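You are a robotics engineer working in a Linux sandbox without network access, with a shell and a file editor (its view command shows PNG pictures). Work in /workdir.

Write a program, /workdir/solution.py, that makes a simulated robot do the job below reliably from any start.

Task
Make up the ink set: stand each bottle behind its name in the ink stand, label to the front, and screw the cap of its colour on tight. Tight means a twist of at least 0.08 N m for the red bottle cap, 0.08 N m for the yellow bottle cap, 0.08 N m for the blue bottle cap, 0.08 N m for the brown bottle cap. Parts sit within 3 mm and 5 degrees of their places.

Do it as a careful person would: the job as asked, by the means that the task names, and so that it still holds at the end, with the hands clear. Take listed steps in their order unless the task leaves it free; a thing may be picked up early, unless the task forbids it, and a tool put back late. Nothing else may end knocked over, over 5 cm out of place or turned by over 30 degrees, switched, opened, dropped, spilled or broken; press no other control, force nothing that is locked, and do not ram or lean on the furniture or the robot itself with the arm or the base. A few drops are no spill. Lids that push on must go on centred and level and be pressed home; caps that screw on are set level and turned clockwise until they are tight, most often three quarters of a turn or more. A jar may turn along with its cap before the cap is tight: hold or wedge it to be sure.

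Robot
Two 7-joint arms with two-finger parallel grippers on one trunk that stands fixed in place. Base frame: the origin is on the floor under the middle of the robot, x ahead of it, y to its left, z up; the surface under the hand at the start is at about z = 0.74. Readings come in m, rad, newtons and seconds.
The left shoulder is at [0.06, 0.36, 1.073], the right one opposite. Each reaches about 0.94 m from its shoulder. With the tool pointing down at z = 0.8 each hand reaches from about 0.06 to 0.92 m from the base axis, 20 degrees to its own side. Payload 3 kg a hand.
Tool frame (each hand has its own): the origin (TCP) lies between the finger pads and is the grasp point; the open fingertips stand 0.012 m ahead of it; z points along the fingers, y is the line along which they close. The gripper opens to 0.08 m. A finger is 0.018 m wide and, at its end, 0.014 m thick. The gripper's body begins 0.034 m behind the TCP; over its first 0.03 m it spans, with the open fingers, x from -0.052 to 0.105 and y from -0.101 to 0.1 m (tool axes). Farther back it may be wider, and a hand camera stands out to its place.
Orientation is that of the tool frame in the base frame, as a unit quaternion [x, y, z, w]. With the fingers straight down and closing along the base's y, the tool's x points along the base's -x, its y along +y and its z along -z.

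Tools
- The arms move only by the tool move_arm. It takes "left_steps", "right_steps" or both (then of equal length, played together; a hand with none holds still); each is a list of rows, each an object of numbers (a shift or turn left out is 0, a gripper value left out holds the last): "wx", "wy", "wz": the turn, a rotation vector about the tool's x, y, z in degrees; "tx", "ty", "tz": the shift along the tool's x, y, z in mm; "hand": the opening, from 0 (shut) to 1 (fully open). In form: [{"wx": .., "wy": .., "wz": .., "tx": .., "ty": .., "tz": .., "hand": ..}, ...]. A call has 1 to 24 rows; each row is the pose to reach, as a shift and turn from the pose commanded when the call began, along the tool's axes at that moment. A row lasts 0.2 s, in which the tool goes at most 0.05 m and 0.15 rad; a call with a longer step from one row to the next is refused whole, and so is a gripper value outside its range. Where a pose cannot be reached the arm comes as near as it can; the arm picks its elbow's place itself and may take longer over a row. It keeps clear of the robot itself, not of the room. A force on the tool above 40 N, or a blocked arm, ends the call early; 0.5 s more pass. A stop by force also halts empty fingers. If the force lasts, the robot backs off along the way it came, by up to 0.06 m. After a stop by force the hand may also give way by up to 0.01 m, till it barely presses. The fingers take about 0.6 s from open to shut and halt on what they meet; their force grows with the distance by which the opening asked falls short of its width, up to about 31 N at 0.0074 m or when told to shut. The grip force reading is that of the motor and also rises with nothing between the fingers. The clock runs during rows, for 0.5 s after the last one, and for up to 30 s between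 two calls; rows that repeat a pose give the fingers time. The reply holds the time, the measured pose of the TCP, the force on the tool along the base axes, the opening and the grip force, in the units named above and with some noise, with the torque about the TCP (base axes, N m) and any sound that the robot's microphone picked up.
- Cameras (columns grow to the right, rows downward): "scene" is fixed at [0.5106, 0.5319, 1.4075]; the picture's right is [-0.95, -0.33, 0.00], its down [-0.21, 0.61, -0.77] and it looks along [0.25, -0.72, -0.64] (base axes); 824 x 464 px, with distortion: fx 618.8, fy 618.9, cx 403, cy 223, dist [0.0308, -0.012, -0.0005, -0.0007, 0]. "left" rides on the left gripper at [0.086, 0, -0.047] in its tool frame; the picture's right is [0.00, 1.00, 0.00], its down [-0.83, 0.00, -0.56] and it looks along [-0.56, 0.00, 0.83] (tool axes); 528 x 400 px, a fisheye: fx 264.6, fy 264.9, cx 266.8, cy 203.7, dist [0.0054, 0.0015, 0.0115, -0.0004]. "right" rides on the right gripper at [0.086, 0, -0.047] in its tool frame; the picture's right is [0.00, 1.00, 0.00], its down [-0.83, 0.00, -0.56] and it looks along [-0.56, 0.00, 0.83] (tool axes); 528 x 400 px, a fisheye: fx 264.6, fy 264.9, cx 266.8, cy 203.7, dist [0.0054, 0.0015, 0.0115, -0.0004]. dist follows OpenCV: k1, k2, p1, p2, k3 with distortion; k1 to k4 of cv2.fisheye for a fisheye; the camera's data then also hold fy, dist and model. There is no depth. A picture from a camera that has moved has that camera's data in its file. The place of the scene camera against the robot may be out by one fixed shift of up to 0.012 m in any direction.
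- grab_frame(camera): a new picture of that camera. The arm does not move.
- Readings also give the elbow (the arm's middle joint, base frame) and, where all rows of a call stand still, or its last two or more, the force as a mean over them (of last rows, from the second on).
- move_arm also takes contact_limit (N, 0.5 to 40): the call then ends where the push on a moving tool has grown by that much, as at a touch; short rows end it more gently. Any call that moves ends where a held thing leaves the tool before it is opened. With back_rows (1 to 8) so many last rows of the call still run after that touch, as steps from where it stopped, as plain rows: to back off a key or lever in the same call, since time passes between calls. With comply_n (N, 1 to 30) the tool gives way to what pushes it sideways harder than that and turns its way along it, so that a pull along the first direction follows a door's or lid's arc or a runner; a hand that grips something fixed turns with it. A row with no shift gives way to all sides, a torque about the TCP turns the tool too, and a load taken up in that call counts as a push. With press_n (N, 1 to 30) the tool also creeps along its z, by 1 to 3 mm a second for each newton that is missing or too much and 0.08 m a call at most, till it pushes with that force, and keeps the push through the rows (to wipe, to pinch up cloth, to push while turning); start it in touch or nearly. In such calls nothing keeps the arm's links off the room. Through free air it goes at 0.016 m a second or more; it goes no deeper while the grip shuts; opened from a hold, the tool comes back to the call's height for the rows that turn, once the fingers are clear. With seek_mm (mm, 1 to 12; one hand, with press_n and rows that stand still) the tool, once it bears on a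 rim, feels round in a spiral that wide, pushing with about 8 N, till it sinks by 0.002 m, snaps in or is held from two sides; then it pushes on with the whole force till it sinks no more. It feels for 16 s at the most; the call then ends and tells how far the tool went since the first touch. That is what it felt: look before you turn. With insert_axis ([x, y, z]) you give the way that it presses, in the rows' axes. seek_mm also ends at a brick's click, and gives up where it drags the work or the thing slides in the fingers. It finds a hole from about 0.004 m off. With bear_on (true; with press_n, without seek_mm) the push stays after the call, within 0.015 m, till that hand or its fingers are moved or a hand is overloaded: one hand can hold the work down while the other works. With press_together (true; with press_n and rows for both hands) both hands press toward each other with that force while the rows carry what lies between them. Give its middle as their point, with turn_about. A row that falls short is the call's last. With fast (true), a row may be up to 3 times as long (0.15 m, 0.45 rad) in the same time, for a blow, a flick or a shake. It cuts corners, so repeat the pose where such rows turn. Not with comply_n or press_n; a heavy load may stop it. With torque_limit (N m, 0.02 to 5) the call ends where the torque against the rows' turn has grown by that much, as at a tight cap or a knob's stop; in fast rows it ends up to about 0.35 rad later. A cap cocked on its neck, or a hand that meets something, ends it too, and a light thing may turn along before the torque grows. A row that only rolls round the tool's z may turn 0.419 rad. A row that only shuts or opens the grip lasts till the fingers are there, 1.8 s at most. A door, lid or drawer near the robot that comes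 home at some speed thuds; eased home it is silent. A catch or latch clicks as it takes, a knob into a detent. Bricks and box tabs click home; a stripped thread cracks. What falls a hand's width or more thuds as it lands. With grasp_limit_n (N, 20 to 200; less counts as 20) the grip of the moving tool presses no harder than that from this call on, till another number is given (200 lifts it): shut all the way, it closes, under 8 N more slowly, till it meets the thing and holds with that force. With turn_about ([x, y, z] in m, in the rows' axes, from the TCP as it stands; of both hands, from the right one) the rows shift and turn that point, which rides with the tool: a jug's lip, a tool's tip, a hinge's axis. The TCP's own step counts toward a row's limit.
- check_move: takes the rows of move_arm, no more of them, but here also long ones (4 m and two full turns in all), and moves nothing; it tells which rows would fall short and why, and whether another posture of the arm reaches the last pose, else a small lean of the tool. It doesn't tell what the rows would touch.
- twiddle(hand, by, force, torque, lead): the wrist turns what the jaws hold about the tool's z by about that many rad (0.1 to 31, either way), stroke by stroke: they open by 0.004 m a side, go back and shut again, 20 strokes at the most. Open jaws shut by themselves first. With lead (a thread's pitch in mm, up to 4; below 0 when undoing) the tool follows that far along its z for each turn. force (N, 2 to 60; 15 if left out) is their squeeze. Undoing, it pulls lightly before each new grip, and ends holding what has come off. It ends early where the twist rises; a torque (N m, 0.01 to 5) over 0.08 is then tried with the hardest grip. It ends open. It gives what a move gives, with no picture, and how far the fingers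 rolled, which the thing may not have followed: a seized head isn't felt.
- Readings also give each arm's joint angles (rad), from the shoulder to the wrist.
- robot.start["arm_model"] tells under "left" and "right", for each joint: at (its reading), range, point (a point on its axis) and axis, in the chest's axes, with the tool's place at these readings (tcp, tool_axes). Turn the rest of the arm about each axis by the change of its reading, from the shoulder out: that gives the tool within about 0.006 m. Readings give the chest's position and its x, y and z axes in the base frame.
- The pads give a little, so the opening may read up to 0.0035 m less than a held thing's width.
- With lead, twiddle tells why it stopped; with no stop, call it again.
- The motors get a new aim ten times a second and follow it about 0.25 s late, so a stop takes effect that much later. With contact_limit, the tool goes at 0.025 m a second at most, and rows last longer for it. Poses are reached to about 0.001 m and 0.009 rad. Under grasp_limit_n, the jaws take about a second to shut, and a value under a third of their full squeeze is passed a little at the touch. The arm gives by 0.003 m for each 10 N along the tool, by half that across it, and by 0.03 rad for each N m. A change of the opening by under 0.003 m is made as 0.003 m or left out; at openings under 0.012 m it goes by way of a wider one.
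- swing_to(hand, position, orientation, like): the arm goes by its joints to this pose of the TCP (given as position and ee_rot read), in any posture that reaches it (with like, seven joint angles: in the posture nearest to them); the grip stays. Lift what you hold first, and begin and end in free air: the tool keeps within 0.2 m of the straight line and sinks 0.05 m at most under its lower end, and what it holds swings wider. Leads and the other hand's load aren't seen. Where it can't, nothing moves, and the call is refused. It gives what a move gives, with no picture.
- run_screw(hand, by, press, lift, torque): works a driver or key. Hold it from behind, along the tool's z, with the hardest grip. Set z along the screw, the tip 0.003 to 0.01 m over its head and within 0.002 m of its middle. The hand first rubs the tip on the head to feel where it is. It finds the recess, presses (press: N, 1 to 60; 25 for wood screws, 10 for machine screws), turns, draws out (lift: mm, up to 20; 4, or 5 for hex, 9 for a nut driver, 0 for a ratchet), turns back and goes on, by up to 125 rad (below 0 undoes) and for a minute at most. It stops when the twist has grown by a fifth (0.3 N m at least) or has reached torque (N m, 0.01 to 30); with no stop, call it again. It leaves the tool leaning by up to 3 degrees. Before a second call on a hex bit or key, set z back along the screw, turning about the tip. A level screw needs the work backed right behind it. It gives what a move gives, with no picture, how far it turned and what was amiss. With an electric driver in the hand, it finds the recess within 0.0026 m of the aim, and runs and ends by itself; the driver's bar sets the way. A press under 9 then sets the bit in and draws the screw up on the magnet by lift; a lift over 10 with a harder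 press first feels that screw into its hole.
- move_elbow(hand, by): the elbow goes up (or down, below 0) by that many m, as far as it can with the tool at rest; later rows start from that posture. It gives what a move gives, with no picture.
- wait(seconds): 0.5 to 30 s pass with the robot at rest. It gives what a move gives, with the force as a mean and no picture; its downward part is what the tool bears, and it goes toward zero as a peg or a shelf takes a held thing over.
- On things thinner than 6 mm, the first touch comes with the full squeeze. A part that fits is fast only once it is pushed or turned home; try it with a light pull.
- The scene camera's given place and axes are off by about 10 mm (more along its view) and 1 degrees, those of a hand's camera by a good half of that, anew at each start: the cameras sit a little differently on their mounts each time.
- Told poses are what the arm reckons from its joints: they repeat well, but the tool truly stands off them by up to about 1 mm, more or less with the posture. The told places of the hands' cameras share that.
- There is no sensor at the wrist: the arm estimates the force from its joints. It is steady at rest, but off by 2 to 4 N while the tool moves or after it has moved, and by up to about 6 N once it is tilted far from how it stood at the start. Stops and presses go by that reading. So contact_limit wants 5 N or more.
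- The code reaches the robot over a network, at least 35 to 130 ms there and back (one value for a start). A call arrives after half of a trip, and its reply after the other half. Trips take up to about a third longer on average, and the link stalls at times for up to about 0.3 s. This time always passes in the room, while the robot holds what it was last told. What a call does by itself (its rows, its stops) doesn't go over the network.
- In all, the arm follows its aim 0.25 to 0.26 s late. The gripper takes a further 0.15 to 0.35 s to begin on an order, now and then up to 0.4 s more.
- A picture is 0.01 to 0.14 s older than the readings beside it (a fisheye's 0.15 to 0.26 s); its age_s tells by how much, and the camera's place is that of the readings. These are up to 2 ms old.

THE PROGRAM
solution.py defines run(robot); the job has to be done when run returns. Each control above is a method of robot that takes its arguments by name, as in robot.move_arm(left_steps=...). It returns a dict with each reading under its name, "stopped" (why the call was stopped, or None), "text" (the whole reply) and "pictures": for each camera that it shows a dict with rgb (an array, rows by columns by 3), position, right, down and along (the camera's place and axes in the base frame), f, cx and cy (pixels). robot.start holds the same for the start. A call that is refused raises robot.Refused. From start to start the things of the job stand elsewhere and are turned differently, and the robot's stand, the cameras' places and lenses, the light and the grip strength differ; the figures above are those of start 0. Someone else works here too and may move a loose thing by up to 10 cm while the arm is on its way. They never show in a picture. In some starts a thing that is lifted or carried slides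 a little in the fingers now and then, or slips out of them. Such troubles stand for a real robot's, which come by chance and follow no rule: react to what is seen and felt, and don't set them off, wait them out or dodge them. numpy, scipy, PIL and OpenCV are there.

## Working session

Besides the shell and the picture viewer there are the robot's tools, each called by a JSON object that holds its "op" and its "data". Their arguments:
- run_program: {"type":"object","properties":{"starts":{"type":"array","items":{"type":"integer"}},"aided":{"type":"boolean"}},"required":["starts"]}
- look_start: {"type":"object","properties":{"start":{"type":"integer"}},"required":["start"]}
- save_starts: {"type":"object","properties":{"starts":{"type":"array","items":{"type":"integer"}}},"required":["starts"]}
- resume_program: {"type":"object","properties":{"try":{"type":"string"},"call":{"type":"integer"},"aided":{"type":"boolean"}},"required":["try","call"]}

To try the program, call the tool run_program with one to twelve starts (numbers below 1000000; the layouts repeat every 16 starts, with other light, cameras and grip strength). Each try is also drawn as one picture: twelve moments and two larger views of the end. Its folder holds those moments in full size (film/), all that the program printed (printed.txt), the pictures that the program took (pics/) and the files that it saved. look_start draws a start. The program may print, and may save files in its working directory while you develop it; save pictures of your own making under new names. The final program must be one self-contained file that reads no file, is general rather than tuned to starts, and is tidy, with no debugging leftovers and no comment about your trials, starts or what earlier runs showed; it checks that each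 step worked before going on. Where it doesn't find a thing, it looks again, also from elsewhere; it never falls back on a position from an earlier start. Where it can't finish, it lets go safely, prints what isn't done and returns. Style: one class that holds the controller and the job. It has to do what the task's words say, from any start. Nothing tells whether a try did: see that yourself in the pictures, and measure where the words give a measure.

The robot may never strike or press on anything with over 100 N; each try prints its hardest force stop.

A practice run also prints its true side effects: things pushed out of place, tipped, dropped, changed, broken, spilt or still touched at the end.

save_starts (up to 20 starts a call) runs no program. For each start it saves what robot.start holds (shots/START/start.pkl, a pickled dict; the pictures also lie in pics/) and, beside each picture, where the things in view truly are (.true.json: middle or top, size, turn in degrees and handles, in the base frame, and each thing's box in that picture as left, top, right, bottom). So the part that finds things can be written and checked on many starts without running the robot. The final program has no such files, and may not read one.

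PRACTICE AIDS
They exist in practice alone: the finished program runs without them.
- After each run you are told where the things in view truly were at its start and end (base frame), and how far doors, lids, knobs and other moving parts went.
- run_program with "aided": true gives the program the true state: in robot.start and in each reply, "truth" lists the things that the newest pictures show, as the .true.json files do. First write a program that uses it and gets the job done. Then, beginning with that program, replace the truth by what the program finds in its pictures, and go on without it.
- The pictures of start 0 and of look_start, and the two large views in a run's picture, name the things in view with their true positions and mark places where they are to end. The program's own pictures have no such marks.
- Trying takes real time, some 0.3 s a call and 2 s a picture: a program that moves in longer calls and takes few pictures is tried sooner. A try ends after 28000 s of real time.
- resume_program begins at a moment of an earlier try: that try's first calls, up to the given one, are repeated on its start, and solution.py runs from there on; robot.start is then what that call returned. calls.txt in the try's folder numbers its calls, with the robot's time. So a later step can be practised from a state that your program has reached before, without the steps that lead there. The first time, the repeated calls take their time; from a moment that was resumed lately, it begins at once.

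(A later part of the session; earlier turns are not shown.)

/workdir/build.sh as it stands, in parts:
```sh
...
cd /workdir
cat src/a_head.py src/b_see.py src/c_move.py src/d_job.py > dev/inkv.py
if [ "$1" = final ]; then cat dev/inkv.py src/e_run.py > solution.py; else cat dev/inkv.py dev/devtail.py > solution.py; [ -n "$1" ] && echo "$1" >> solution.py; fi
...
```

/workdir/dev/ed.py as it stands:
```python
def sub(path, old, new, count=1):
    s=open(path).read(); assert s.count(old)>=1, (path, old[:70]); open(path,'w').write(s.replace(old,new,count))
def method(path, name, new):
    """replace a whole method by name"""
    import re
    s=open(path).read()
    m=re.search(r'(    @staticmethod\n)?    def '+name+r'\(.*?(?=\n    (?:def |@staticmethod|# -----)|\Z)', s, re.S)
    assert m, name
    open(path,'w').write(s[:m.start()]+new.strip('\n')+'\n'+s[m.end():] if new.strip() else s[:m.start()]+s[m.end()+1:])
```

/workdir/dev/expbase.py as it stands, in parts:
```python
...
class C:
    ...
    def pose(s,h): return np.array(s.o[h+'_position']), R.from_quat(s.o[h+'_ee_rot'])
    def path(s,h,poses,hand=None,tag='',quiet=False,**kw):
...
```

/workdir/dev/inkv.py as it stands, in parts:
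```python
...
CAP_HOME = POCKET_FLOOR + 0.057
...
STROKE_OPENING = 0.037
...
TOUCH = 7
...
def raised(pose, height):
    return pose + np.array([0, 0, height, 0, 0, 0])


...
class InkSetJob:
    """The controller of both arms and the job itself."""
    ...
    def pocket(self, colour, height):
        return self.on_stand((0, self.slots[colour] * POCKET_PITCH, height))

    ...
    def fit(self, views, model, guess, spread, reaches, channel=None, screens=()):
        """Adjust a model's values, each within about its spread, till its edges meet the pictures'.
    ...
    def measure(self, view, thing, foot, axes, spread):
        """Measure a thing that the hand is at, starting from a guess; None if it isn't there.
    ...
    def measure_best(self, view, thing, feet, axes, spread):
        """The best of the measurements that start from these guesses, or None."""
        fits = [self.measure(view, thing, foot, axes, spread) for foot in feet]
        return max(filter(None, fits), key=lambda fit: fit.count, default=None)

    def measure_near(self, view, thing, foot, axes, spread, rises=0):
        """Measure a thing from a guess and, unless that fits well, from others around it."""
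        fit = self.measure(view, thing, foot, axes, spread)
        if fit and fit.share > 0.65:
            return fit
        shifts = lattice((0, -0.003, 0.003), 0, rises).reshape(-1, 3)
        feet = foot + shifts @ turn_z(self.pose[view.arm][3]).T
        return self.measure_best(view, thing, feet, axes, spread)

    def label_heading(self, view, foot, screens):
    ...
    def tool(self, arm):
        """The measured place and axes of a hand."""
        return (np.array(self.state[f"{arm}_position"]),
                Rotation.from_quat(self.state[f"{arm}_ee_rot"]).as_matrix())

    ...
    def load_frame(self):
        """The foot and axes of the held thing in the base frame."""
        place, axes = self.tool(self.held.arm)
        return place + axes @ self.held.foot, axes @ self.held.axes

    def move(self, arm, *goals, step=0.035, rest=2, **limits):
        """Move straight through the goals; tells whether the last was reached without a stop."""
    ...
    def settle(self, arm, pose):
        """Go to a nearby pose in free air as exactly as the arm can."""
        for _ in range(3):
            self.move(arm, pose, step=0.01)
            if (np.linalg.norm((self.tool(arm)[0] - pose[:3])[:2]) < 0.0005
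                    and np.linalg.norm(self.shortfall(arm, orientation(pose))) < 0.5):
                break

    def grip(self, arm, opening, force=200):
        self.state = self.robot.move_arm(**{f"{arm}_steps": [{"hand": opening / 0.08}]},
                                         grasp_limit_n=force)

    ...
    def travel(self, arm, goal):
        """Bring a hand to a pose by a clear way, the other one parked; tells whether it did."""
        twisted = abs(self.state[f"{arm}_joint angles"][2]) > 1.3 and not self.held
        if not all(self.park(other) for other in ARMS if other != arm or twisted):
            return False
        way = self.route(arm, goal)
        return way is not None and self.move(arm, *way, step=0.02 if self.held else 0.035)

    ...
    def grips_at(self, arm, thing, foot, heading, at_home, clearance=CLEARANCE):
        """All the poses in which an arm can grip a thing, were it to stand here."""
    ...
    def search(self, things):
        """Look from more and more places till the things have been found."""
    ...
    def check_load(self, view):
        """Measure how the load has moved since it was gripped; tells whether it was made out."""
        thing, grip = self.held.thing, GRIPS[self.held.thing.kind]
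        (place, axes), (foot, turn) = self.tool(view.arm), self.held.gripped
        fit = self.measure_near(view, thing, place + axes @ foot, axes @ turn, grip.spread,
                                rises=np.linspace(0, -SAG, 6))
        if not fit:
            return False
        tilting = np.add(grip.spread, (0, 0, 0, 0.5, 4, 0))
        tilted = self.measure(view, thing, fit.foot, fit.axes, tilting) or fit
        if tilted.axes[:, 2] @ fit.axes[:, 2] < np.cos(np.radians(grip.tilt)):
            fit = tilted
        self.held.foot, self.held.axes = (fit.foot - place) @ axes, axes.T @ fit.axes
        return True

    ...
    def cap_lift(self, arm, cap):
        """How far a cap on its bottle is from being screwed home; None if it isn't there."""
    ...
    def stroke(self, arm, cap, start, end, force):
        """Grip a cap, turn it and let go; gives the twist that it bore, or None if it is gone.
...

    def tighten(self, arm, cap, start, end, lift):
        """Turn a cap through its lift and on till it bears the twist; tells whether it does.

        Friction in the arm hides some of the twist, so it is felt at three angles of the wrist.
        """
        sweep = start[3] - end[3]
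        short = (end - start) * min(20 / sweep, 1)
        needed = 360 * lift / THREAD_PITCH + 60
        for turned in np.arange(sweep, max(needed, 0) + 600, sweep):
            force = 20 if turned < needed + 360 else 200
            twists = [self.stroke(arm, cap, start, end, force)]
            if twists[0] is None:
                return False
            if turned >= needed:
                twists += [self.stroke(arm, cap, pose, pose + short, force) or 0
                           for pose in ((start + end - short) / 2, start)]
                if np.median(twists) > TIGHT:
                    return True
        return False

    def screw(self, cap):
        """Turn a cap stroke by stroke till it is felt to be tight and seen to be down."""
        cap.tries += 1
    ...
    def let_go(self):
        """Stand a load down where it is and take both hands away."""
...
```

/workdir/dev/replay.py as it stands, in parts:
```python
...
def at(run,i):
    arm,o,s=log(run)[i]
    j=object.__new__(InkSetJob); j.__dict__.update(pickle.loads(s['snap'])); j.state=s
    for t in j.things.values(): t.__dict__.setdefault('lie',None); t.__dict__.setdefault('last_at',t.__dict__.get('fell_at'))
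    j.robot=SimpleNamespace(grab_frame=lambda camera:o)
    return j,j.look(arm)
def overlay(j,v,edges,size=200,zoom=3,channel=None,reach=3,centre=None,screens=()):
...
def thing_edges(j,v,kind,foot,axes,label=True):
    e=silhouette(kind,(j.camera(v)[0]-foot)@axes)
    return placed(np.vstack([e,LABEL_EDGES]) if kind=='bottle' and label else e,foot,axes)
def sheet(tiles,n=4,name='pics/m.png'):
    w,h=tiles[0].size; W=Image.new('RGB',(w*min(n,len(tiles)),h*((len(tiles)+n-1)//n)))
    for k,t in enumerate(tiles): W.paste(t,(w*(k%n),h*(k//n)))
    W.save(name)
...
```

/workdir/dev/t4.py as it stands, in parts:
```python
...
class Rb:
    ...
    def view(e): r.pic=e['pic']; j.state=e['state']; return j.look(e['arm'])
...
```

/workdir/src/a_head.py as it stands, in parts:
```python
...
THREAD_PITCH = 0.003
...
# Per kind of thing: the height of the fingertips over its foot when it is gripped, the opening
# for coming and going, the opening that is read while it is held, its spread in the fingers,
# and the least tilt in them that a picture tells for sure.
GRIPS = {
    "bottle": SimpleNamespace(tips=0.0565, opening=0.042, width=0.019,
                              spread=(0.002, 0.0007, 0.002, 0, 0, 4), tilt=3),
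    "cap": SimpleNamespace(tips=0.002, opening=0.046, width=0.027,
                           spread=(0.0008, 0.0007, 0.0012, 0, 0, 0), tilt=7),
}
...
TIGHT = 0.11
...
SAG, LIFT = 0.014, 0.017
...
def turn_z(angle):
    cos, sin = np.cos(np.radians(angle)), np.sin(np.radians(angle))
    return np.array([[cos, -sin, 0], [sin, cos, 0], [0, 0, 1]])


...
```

```bash
cd /workdir && cat dev/inkv.py > solution.py && cat >> solution.py <<E

import pickle, base64
np.set_printoptions(precision=2, suppress=True, linewidth=200)
def run(robot):
    j = InkSetJob(robot)
    j.__dict__.update(pickle.loads(base64.b64decode("$(cat /tmp/snap.txt)")))
    cap = j.things['cap', 'red']
    def feel(arm, start, sweep, force):
        end = start - (0, 0, 0, sweep, 0, 0)
        j.move(arm, start, rest=0)
        t0 = j.robot.wait(seconds=0.5)[arm + '_wrist_torque'][2]
        j.grip(arm, 0, force)
        t1 = j.state[arm + '_wrist_torque'][2]
        j.move(arm, end, rest=0)
        t2 = j.state[arm + '_wrist_torque'][2]
        o = j.robot.wait(seconds=0.5); t3 = o[arm + '_wrist_torque'][2]
        j.grip(arm, STROKE_OPENING)
        t4 = j.state[arm + '_wrist_torque'][2]
        print(arm, start[3:], sweep, force, 'G', o[arm + '_grasp_force'], 'T', np.array([t0, t1, t2, t3, t4]), 'drop %.2f' % (t3 - t4), 'F', o[arm + '_ft_force'], 'q', np.array(o[arm + '_joint angles']))
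    foot = j.pocket('red', CAP_HOME + 0.0025)
    for arm, lean, azs in (('left', 0, (40, 10, -20, -50)), ('left', 15, (20, -20, -40)), ('right', 15, (60, 30, 10))):
        P = j.grips_at(arm, cap, foot, 0, True)
        P = P[(P[:, 4] >= lean) & (P[:, 5] == 0)]; P = P[P[:, 4] == P[:, 4].min()]
        j.grip(arm, STROKE_OPENING)
        first = True
        for az in azs:
            ok = [p for p in P if p[3] == az and any(q[3] == az - 20 for q in P)]
            if not ok: print('none', arm, lean, az); continue
            start = ok[0].copy(); start[:2] = cap.foot[:2]
            if first:
                j.travel(arm, raised(start, 0.03)); j.cap_lift(arm, cap); start[:2] = cap.foot[:2]
                j.settle(arm, raised(start, 0.025)); j.move(arm, start, contact_limit=TOUCH); first = False
            for force in (20, 200): feel(arm, start, 20, force)
        j.move(arm, raised(j.pose[arm], 0.03), step=0.015)
    j.let_go()
E
```

```text
(no output)
```

{"op": "resume_program", "data": {"try": "040_start456", "call": 517}}

```text
start 456: the program ran to its end; ended at 1039 s after 105 calls; force stops 0; side effects: none; picture: runs/041_start456/film.png
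truly, at the start (base frame, m): madder ink bottle middle [0.601, 0.28, 0.775], turned -64.0 degrees; weld ink bottle middle [0.619, 0.035, 0.775], turned -90.0 degrees; woad ink bottle middle [0.707, 0.153, 0.775], turned -158.0 degrees; walnut ink bottle middle [0.678, 0.302, 0.775], turned -113.0 degrees; red bottle cap middle [0.674, -0.158, 0.748], turned -79.0 degrees; yellow bottle cap middle [0.697, 0.017, 0.748], turned 152.0 degrees; blue bottle cap middle [0.817, -0.133, 0.748], turned -107.0 degrees; brown bottle cap middle [0.645, -0.066, 0.748], turned -60.0 degrees
truly, at the end (base frame, m): madder ink bottle middle [0.78, 0.158, 0.783], turned -92.0 degrees; weld ink bottle middle [0.78, 0.106, 0.783], turned -92.0 degrees; woad ink bottle middle [0.78, 0.054, 0.783], turned -92.0 degrees; walnut ink bottle middle [0.78, 0.002, 0.783], turned -92.0 degrees; red bottle cap middle [0.78, 0.158, 0.813], turned -61.0 degrees; yellow bottle cap middle [0.78, 0.106, 0.813], turned 131.0 degrees; blue bottle cap middle [0.78, 0.054, 0.813], turned -99.0 degrees; brown bottle cap middle [0.78, 0.002, 0.813], turned -62.0 degrees; grooved cheek middle [0.61, -0.585, 0.75], turned -90.0 degrees; brush yoke middle [0.67, 0.52, 0.745], turned -87.0 degrees; grooved cheek middle [0.658, -0.585, 0.75], turned 90.0 degrees; mould divider middle [0.74, -0.515, 0.75], turned -87.0 degrees; mould divider middle [0.74, -0.562, 0.75], turned -92.0 degrees; hemp brush head middle [0.8, 0.469, 0.786], turned -90.0 degrees; flax brush head middle [0.8, 0.51, 0.786], turned -90.0 degrees; pine brush head middle [0.8, 0.428, 0.786], turned -90.0 degrees
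left [40.  0.  0.] 20 20 G 19.4 T [-0.02 -0.02  0.15  0.14  0.05] drop 0.09 F [0.3, 0.0, 1.8] q [ 0.14  0.95  0.19  1.27 -0.2   0.94  0.73]
left [40.  0.  0.] 20 200 G 24.0 T [-0.02 -0.01  0.06  0.04 -0.05] drop 0.09 F [-0.9, 0.2, 1.5] q [ 0.14  0.95  0.18  1.27 -0.19  0.94  0.72]
left [10.  0.  0.] 20 20 G 18.4 T [0.02 0.02 0.23 0.21 0.08] drop 0.13 F [1.2, -0.9, 0.8] q [ 0.08  0.96  0.27  1.27 -0.28  0.94  0.24]
left [10.  0.  0.] 20 200 G 23.9 T [-0.06 -0.06  0.16  0.12 -0.08] drop 0.20 F [-0.9, -1.1, 0.7] q [ 0.07  0.96  0.29  1.27 -0.29  0.94  0.25]
left [-20.   0.   0.] 20 20 G 18.5 T [ 0.   -0.02  0.2   0.2  -0.01] drop 0.21 F [0.3, -0.6, 1.2] q [ 0.02  0.98  0.37  1.27 -0.38  0.96 -0.24]
left [-20.   0.   0.] 20 200 G 24.4 T [-0.05 -0.04  0.3   0.31  0.03] drop 0.28 F [-1.9, -2.7, 1.8] q [ 0.02  0.98  0.36  1.26 -0.37  0.97 -0.24]
left [-50.   0.   0.] 20 20 G 18.7 T [ 0.09  0.09  0.14  0.14 -0.05] drop 0.19 F [-1.6, -1.3, 0.1] q [-0.03  1.    0.44  1.26 -0.45  0.97 -0.73]
left [-50.   0.   0.] 20 200 G 24.2 T [ 0.07  0.04  0.23  0.2  -0.01] drop 0.21 F [-2.1, -1.4, 1.9] q [-0.04  1.    0.45  1.25 -0.46  0.99 -0.72]
left [20. 15.  0.] 20 20 G 19.3 T [0.11 0.1  0.3  0.29 0.04] drop 0.25 F [0.9, 1.3, 1.6] q [ 0.13  0.84  0.18  1.55 -0.39  0.54  0.55]
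left [20. 15.  0.] 20 200 G 24.0 T [-0.14 -0.13  0.31  0.3   0.07] drop 0.23 F [-2.2, 1.4, 1.5] q [ 0.13  0.84  0.17  1.55 -0.38  0.53  0.54]
left [-20.  15.   0.] 20 20 G 18.4 T [ 0.07  0.06  0.16  0.14 -0.05] drop 0.19 F [0.7, -0.8, 0.8] q [-0.14  0.91  0.47  1.54 -0.44  0.56 -0.22]
left [-20.  15.   0.] 20 200 G 23.7 T [0.04 0.08 0.34 0.33 0.07] drop 0.26 F [-0.4, -1.6, 0.4] q [-0.13  0.91  0.46  1.54 -0.43  0.56 -0.22]
left [-40.  15.   0.] 20 20 G 19.2 T [0.09 0.08 0.23 0.23 0.07] drop 0.16 F [-1.9, 2.1, 1.1] q [-0.23  0.97  0.59  1.49 -0.44  0.66 -0.61]
left [-40.  15.   0.] 20 200 G 24.2 T [0.05 0.04 0.16 0.19 0.02] drop 0.17 F [-1.9, 1.0, 3.4] q [-0.24  0.97  0.6   1.48 -0.46  0.67 -0.6 ]
none right 15 60
none right 15 30
none right 15 10
```

```bash
cd /workdir && sed -n '/ 545\./,/ 720\./p' runs/040_start461/trace.txt | head -5; awk '$1>540 && $1<720' runs/040_start461/trace.txt | cut -c1-190; cat > /tmp/r6.py <<'E'
import sys; sys.path.insert(0,'dev')
from replay import *
tiles=[]
for i in (51,52,53):
    j,v=at('040_start461',i)
    im=Image.fromarray(v.rgb.astype(np.uint8)).rotate(180)
    tiles.append(im)
j,v=at('040_start461',52)
p,A=j.tool(v.arm); f,T=j.held.gripped
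t2=[overlay(j,v,thing_edges(j,v,'cap',p+A@f,A@T),size=176,zoom=3)]
j.check_load(v); t2.append(overlay(j,v,thing_edges(j,v,'cap',*j.load_frame()),size=176,zoom=3))
sheet(tiles+[t.crop((0,64,528,464)) for t in t2],n=3,name='/tmp/m.png')
th=j.held.thing
for dz in np.linspace(0,-SAG,6):
  for dx in (0,-0.003,0.003):
    r=j.measure(v,th,p+A@f+turn_z(j.pose[v.arm][3])@(dx,0,dz),A@T,GRIPS['cap'].spread)
    if r: print(dx,round(dz,4),(r.foot-p-A@f)*1000,r.count,round(r.share,2))
E
python /tmp/r6.py
```

```text
 553.9   TWISTS [0.02, -0.01, 0.0, 0.07, 0.0, 0.15, 0.07, 0.13]
 555.6    stand view48 [-0.2 -0.1  0.4  0. ]
 555.6    measure_best view48 blue cap fit([729.   54.4 805.3] h0.0 tilt[-0. -0.] n46 0.92)
 555.6   CAP_LIFT right blue cap = -0.0001 
 555.6  SCREW blue cap = None 
 555.6  PLAN (red cap,brown cap) = plan(brown cap right home [562.3 -93.  754.   30.    0.    0. ] -> [728.7   2.4 825.   29.5   0.    0. ]) cpu 0.2
 563.0   measure view50 brown cap fit([561.  -93.7 739.9] h0.0 tilt[-0. -0.] n40 0.80)
 566.7   measure view51 brown cap fit([560.9 -93.4 740.3] h0.0 tilt[ 0. -0.] n27 0.64)
 566.7   measure_best view51 brown cap fit([562.6 -92.4 738.5] h0.0 tilt[-0. -0.] n33 0.77)
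 566.7  PICK = True 
 568.1  CARRY brown cap minx -167 top 109 len 470 high 250 mid 280
 576.1  measure view52 brown cap fit([728.5   2.1 829.4] h0.0 tilt[ 0.  -0.5] n25 0.60)
 576.1  measure_best view52 brown cap fit([726.3   1.  815.5] h0.0 tilt[ 0.  -0.5] n34 0.68)
 576.1  measure view52 brown cap fit([726.3   1.  815.4] h0.0 tilt[ 0.4 -0.3] n33 0.66)
 576.1  SLID view52 [ -2.6  -1.3 -13.8] [ 0.  0. -0.]
 576.1  stand view52 [-0.8  0.1 -0.6  0. ]
 581.8  LOWER [728.7   2.7 840.   29.5  -0.1   0. ] = -0.0029 
 581.8  CARRY brown cap minx -164 top 125 len 415 high 380 mid 405
 587.9  measure view53 brown cap fit([564.9 -92.3 770.6] h0.0 tilt[ 0.3 -0.2] n29 0.69)
 587.9  measure view53 brown cap fit([565.  -92.2 770.6] h0.0 tilt[-0.6 -0.6] n34 0.81)
 587.9  SLID view53 [ 2.3  1.3 13.9] [-0. -0. -0.]
 592.2  LOWER [560.9 -94.  755.7  30.   -0.1   0. ] = -0.0015 
 595.8  RELEASE loose 0.0460 = None 
 605.9   LOOK_FROM left [732.    2.6 910.  -28.    0.    0. ] = view54 
 610.0   LOOK_FROM left [732.    2.6 910.   62.    0.    0. ] = view55 
 617.1   LOOK_FROM left [ 732.     2.6  910.  -118.     0.     0. ] = view56 
 621.1   LOOK_FROM left [ 732.     2.6  910.  -208.     0.     0. ] = view57 
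 621.1   TRUE LIE brown [54, 55, 56, 57] []
 621.1   LOCATE_FALLEN (view54,view55,view56,view57) brown bottle [732.    2.6 748.7] = ([731.4   4.6 749. ],az -125 tilt 2) cpu 7.5
 621.1   centre [730.8   3.7 784. ]
 621.1  RECOVER brown bottle = None 
 621.1  PLAN (brown bottle) = plan(brown bottle right spot [727.9   2.5 816.5  49.5   0.    0. ] -> [627.7 -18.7 808.5  49.5   0.    0. ]) cpu 0.3
 648.3   measure view59 brown bottle fit([729.1   2.1 748. ] h-0.1 tilt[0. 0.] n42 0.95)
 652.3   measure view60 brown bottle fit([729.1   2.3 748.6] h-0.0 tilt[-0.  0.] n44 1.00)
 652.3  PICK = True 
 653.8  CARRY brown bottle minx -99 top 46 len 255 high 0 mid 245
 658.5  measure view61 brown bottle fit([627.6 -19.1 756.7] h-0.1 tilt[0.1 0.2] n44 1.00)
 658.5  measure view61 brown bottle fit([627.8 -19.  756.7] h-0.1 tilt[-0.1  0.1] n44 1.00)
 663.0   MOVE right False [628.1 -18.7 804.8  49.3  -0.    0. ] err [0.5 0.6 3.1] [-0.1  0.  -0.1] F [-1.3, 0.4, 2.4] Tz -0.01 op 0.0189 stopped in row 11 (right hand): the force on the tool
 663.0  LOWER [628.1 -18.7 807.8  49.3  -0.    0. ] = 0.0001 
 666.8  RELEASE loose 0.0420 = None 
 666.8  RECOVER brown bottle = None 
 666.8  PLAN (brown bottle) = plan(brown bottle right home [627.2 -18.6 809.6  19.4   8.    0. ] -> [727.9   2.5 817.6  19.5   8.    0. ]) cpu 0.1
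 672.9   measure view63 brown bottle fit([627.9 -18.7 740. ] h-0.4 tilt[0. 0.] n44 1.00)
 677.0   measure view64 brown bottle fit([627.8 -18.9 740. ] h-0.5 tilt[ 0. -0.] n44 1.00)
 677.0  PICK = True 
 678.4  CARRY brown bottle minx -100 top 44 len 235 high 0 mid 120
 682.9  measure view65 brown bottle fit([727.7   1.9 783.6] h-0.5 tilt[-0. -0.] n44 1.00)
 682.9  measure view65 brown bottle fit([727.7   1.9 783.6] h-0.5 tilt[0. 0.] n44 1.00)
 682.9  stand view65 [-0.2  0.1 -0.4  0.1]
 688.2   MOVE right False [728.1   2.4 813.9  19.8   7.7   0. ] err [ 1.   0.1 20.8] [ 0.1 -0.3 -0. ] F [1.2, -0.9, -0.2] Tz -0.03 op 0.0187 stopped in row 9 (right hand): the force on the t
 688.2  LOWER [728.1   2.4 816.9  19.8   7.7   0. ] = 0.0178 
 693.8   MOVE right False [728.1   2.4 813.9  19.8   7.7   0. ] err [-0.5  0.5  4. ] [-0.4  0.2 -0.1] F [0.0, -1.2, 2.2] Tz 0.06 op 0.0187 stopped in row 13 (right hand): the force on the to
 693.8  LOWER [728.1   2.4 816.9  19.8   7.7   0. ] = 0.0010 
 697.5  RELEASE placed 0.0370 = None 
 697.5   stand view66 [ 0.   0.2 -0.3  0.1]
 697.5   measure view66 brown bottle fit([728.8   2.7 749. ] h-1.0 tilt[-0.  0.] n44 1.00)
 697.5  CHECK_BOTTLE view66 brown bottle = None 
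 697.5  PLAN (red cap,brown cap) = plan(red cap left home [ 628.8 -177.1  754.   -40.     0.     0. ] -> [728.7 158.7 825.  -20.3   0.    0. ]) cpu 0.2
 714.6   measure view68 red cap fit([ 631.  -177.3  740.2] h0.0 tilt[-0.  0.] n43 0.86)
 718.6   measure view69 red cap fit([ 631.2 -176.9  740.6] h0.0 tilt[-0.  0.] n31 0.76)
 718.6  PICK = True 
0 0.0 [-0.41 -0.2   0.04] 25 0.6
-0.003 0.0 [-2.   -1.24  1.82] 30 0.71
0.003 0.0 [ 2.48  0.77 -0.71] 31 0.7
0 -0.0028 [ 0.4   0.36 -1.1 ] 29 0.66
0.003 -0.0028 [ 2.25  1.41 -2.89] 28 0.64
-0.003 -0.0112 [ -3.31  -1.84 -12.93] 31 0.62
0 -0.014 [ -0.75  -0.47 -15.77] 31 0.62
-0.003 -0.014 [ -2.63  -1.28 -13.84] 34 0.68
```

View /tmp/m.png

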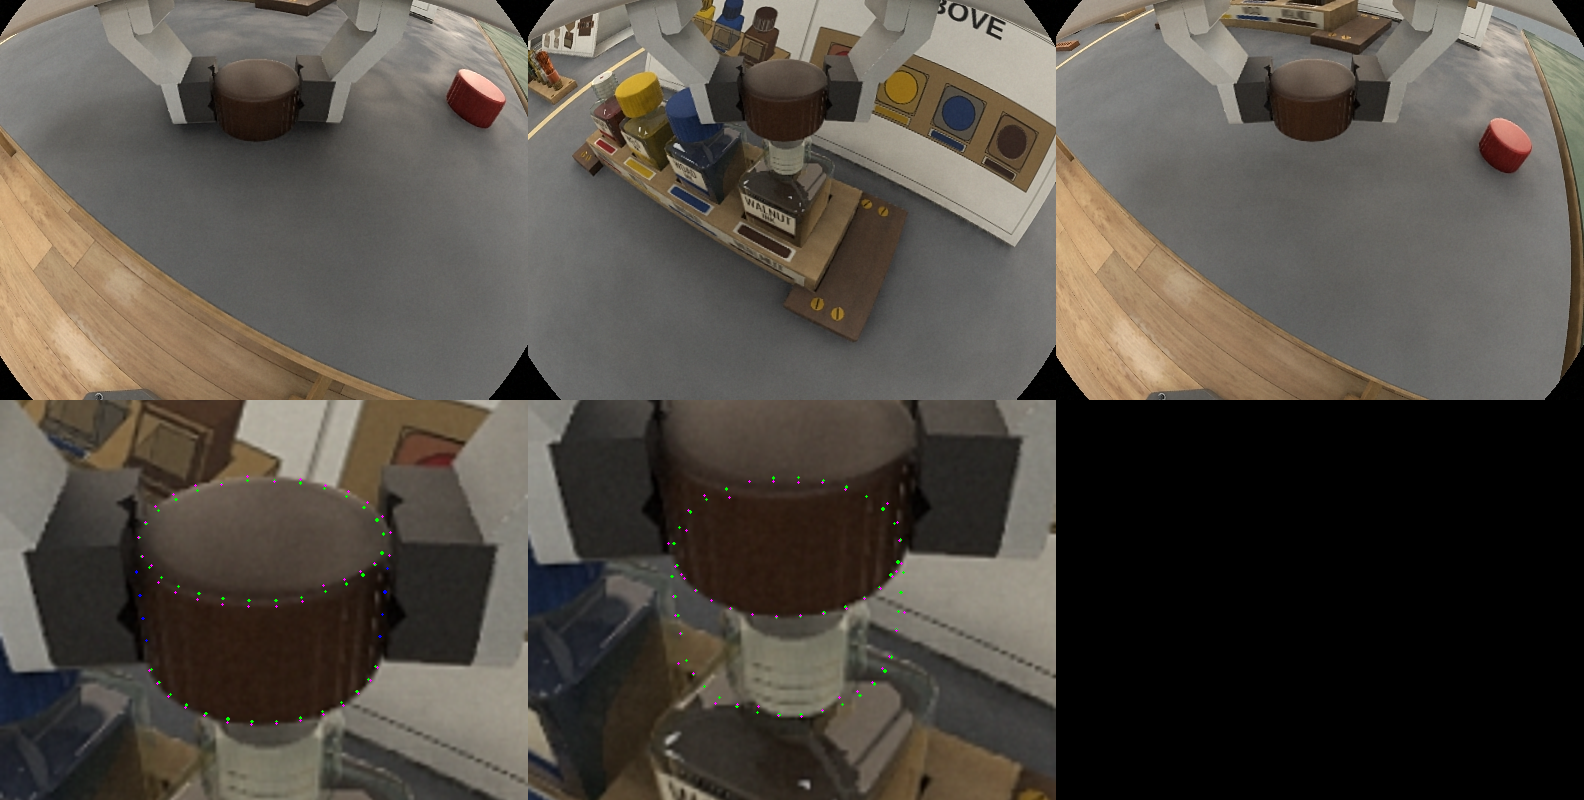

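```bash
cd /workdir && python - <<'E'
import re,glob
import numpy as np
pat=re.compile(r'(measure|measure_best) view(\d+) (\w+) (\w+) (?:None|fit\(\[([^\]]*)\].* n(\d+) ([\d.]+)\))')
for f in sorted(glob.glob('runs/0[234]*/trace.txt')):
    if f<'runs/026': continue
    L=open(f).read().split('\n')
    for k,(a,b) in enumerate(zip(L,L[1:])):
        m,n=pat.search(a),pat.search(b)
        if m and n and m[1]=='measure' and n[1]=='measure_best' and m[2]==n[2] and n[5]:
            d=np.array(n[5].split(),float)-np.array(m[5].split(),float) if m[5] else None
            if d is not None and np.linalg.norm(d)<1: continue
            t=[x.strip()[7:90] for x in L[k:k+5] if 'TRUE SLIDE' in x or ' SLID' in x]
            print(f[5:17],m[2],m[3],m[4],m[6],m[7],'->',n[6],n[7],d if d is None else d.round(1),[re.sub(r' +',' ',x)[:60] for x in t])
E
```

```text
027_start311 60 red cap None None -> 40 0.95 None ['SLID view60 [ 0.1 -0.2 -3. ] [ 0. -0. 0.]']
030_start321 41 brown cap 29 0.64 -> 31 0.69 [ 2.3  0.4 -2. ] []
030_start332 41 brown bottle 26 0.59 -> 37 0.84 [ 1.5  0.3 -0.6] []
036_start369 47 brown cap None None -> 44 1.00 None ['SLID view47 [ 0.5 -0.1 -5.4] [-0. -0. -0.]']
036_start380 96 yellow cap 31 0.65 -> 35 0.73 [-0.6  0.2 -0.9] []
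039_start452 46 blue bottle None None -> 44 1.00 None ['SLID view46 [ 0.3 -0. -3.4] [0. 0. 1.7]']
040_start458 53 brown cap None None -> 36 0.86 None ['SLID view53 [-0.2 -0. -3.9] [-0. 0. 0.]']
040_start461 51 brown cap 27 0.64 -> 33 0.77 [ 1.7  1.  -1.8] []
040_start461 52 brown cap 25 0.60 -> 34 0.68 [ -2.2  -1.1 -13.9] ['SLID view52 [ -2.6 -1.3 -13.8] [ 0. 0. -0.]']
040_start462 45 blue cap 27 0.64 -> 36 0.82 [-2.3 -1.2  2.3] []
```

```bash
cd /workdir && grep -B4 -A9 "measure_best view45 blue cap" runs/040_start462/trace.txt | cut -c1-150; python - <<'E'
import sys; sys.path.insert(0,'dev')
from ed import *
A,B,C,D='src/a_head.py','src/b_see.py','src/c_move.py','src/d_job.py'
sub(B,'''        """Measure a thing from a guess and, unless that fits well, from others around it."""''',
'''        """Measure a thing from a guess, or from one around it if that fits clearly better."""''')
sub(B,'''        return self.measure_best(view, thing, feet, axes, spread)
''','''        best = self.measure_best(view, thing, feet, axes, spread)
        return fit if fit and best.share < fit.share + 0.2 else best
''')
sub(A,'''# for coming and going, the opening that is read while it is held, its spread in the fingers,
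# and the least tilt in them that a picture tells for sure.''','''# for coming and going, the opening that is read while it is held, its spread in the fingers,
# how far below them to look for it, and the least tilt in them that a picture tells for sure.''')
sub(A,"spread=(0.002, 0.0007, 0.002, 0, 0, 4), tilt=3)","spread=(0.002, 0.0007, 0.002, 0, 0, 4), slide=0.014, tilt=3)")
sub(A,"spread=(0.0008, 0.0007, 0.0012, 0, 0, 0), tilt=7)","spread=(0.0008, 0.0007, 0.0012, 0, 0, 0), slide=0.009, tilt=7)")
sub(D,"rises=np.linspace(0, -SAG, 6))","rises=np.linspace(0, -grip.slide, 6))")
method(D,'tighten','''
    def tighten(self, arm, cap, start, end, lift):
        """Turn a cap through its lift and on till it bears the twist; tells whether it does.

        Friction in the arm hides some of the twist, so it is felt at changing angles of the wrist.
        """
        sweep = start[3] - end[3]
        short = (end - start) * min(20 / sweep, 1)
        needed = 360 * lift / THREAD_PITCH + 60
        for count, turned in enumerate(np.arange(sweep, max(needed, 0) + 600, sweep)):
            force = 20 if turned < needed + 360 else 200
            twists = [self.stroke(arm, cap, start, end, force)]
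            if twists[0] is None:
                return False
            if turned >= needed:
                shares = np.array([[0.45], [0]]) + 0.1 * (count % 4)
                twists += [self.stroke(arm, cap, pose, pose + short, force) or 0
                           for pose in start + shares * (end - short - start)]
                if np.median(twists) > TIGHT:
                    return True
        return False
''')
E
./build.sh && awk 'length>100' dev/inkv.py; sed -i 's/040_start461.,52)/040_start461'"'"',52)/' /tmp/r6.py; python - <<'E'
import sys; sys.path.insert(0,'/workdir/dev')
import os; os.chdir('/workdir')
from replay import *
for run,i in (('040_start461',52),('036_start369',47),('040_start458',53),('039_start452',46)):
    j,v=at(run,i); f=j.held.foot; ok=j.check_load(v); print(run,ok,j.tool(v.arm)[1]@(j.held.foot-f)*1000)
E
```

```text
 365.4  SCREW yellow cap = None 
 365.4  PLAN (red cap,blue cap,brown cap) = plan(blue cap right home [ 649.5 -161.4  754.    20.     0.     0. ] -> [781.  -96.7 825.   19.7   0.    0
 372.1   measure view44 blue cap fit([ 650.4 -161.5  740.1] h0.0 tilt[-0.  0.] n40 0.80)
 375.8   measure view45 blue cap fit([ 650.7 -161.7  740. ] h0.0 tilt[0. 0.] n27 0.64)
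 375.8   measure_best view45 blue cap fit([ 648.4 -162.9  742.3] h0.0 tilt[0. 0.] n36 0.82)
 375.8  PICK = True 
 377.0  CARRY blue cap minx -130 top 109 len 335 high 240 mid 270
 383.0  measure view46 blue cap fit([780.9 -97.1 829.2] h0.0 tilt[-0.2 -0.4] n39 0.91)
 383.0  measure view46 blue cap fit([780.8 -97.3 829. ] h0.0 tilt[1.1 0.1] n42 0.98)
 383.0  stand view46 [-1.   0.5 -0.1 -0.2]
 388.0   MOVE right False [782.4 -94.6 820.3  19.7   0.1   0. ] err [-0.5 -0.1  5.3] [-0.   0.1  0.2] F [0.8, 1.2, 3.3] Tz 0.18 op 0.0268 stopped in r
 388.0  LOWER [782.4 -94.6 823.3  19.7   0.1   0. ] = 0.0023 
 391.4  RELEASE placed 0.0370 = None 
 391.4   PLAN_STROKES blue cap = (right,[779.9 -96.1 821.5  80.    0.    0. ],[779.9 -96.1 820.5 -40.    0.    0. ]) 
040_start461 True [-0.41 -0.2   0.04]
036_start369 True [ 0.28 -0.14 -5.2 ]
040_start458 True [-0.37 -0.1  -3.67]
039_start452 True [ 0.32 -0.02 -3.44]
```

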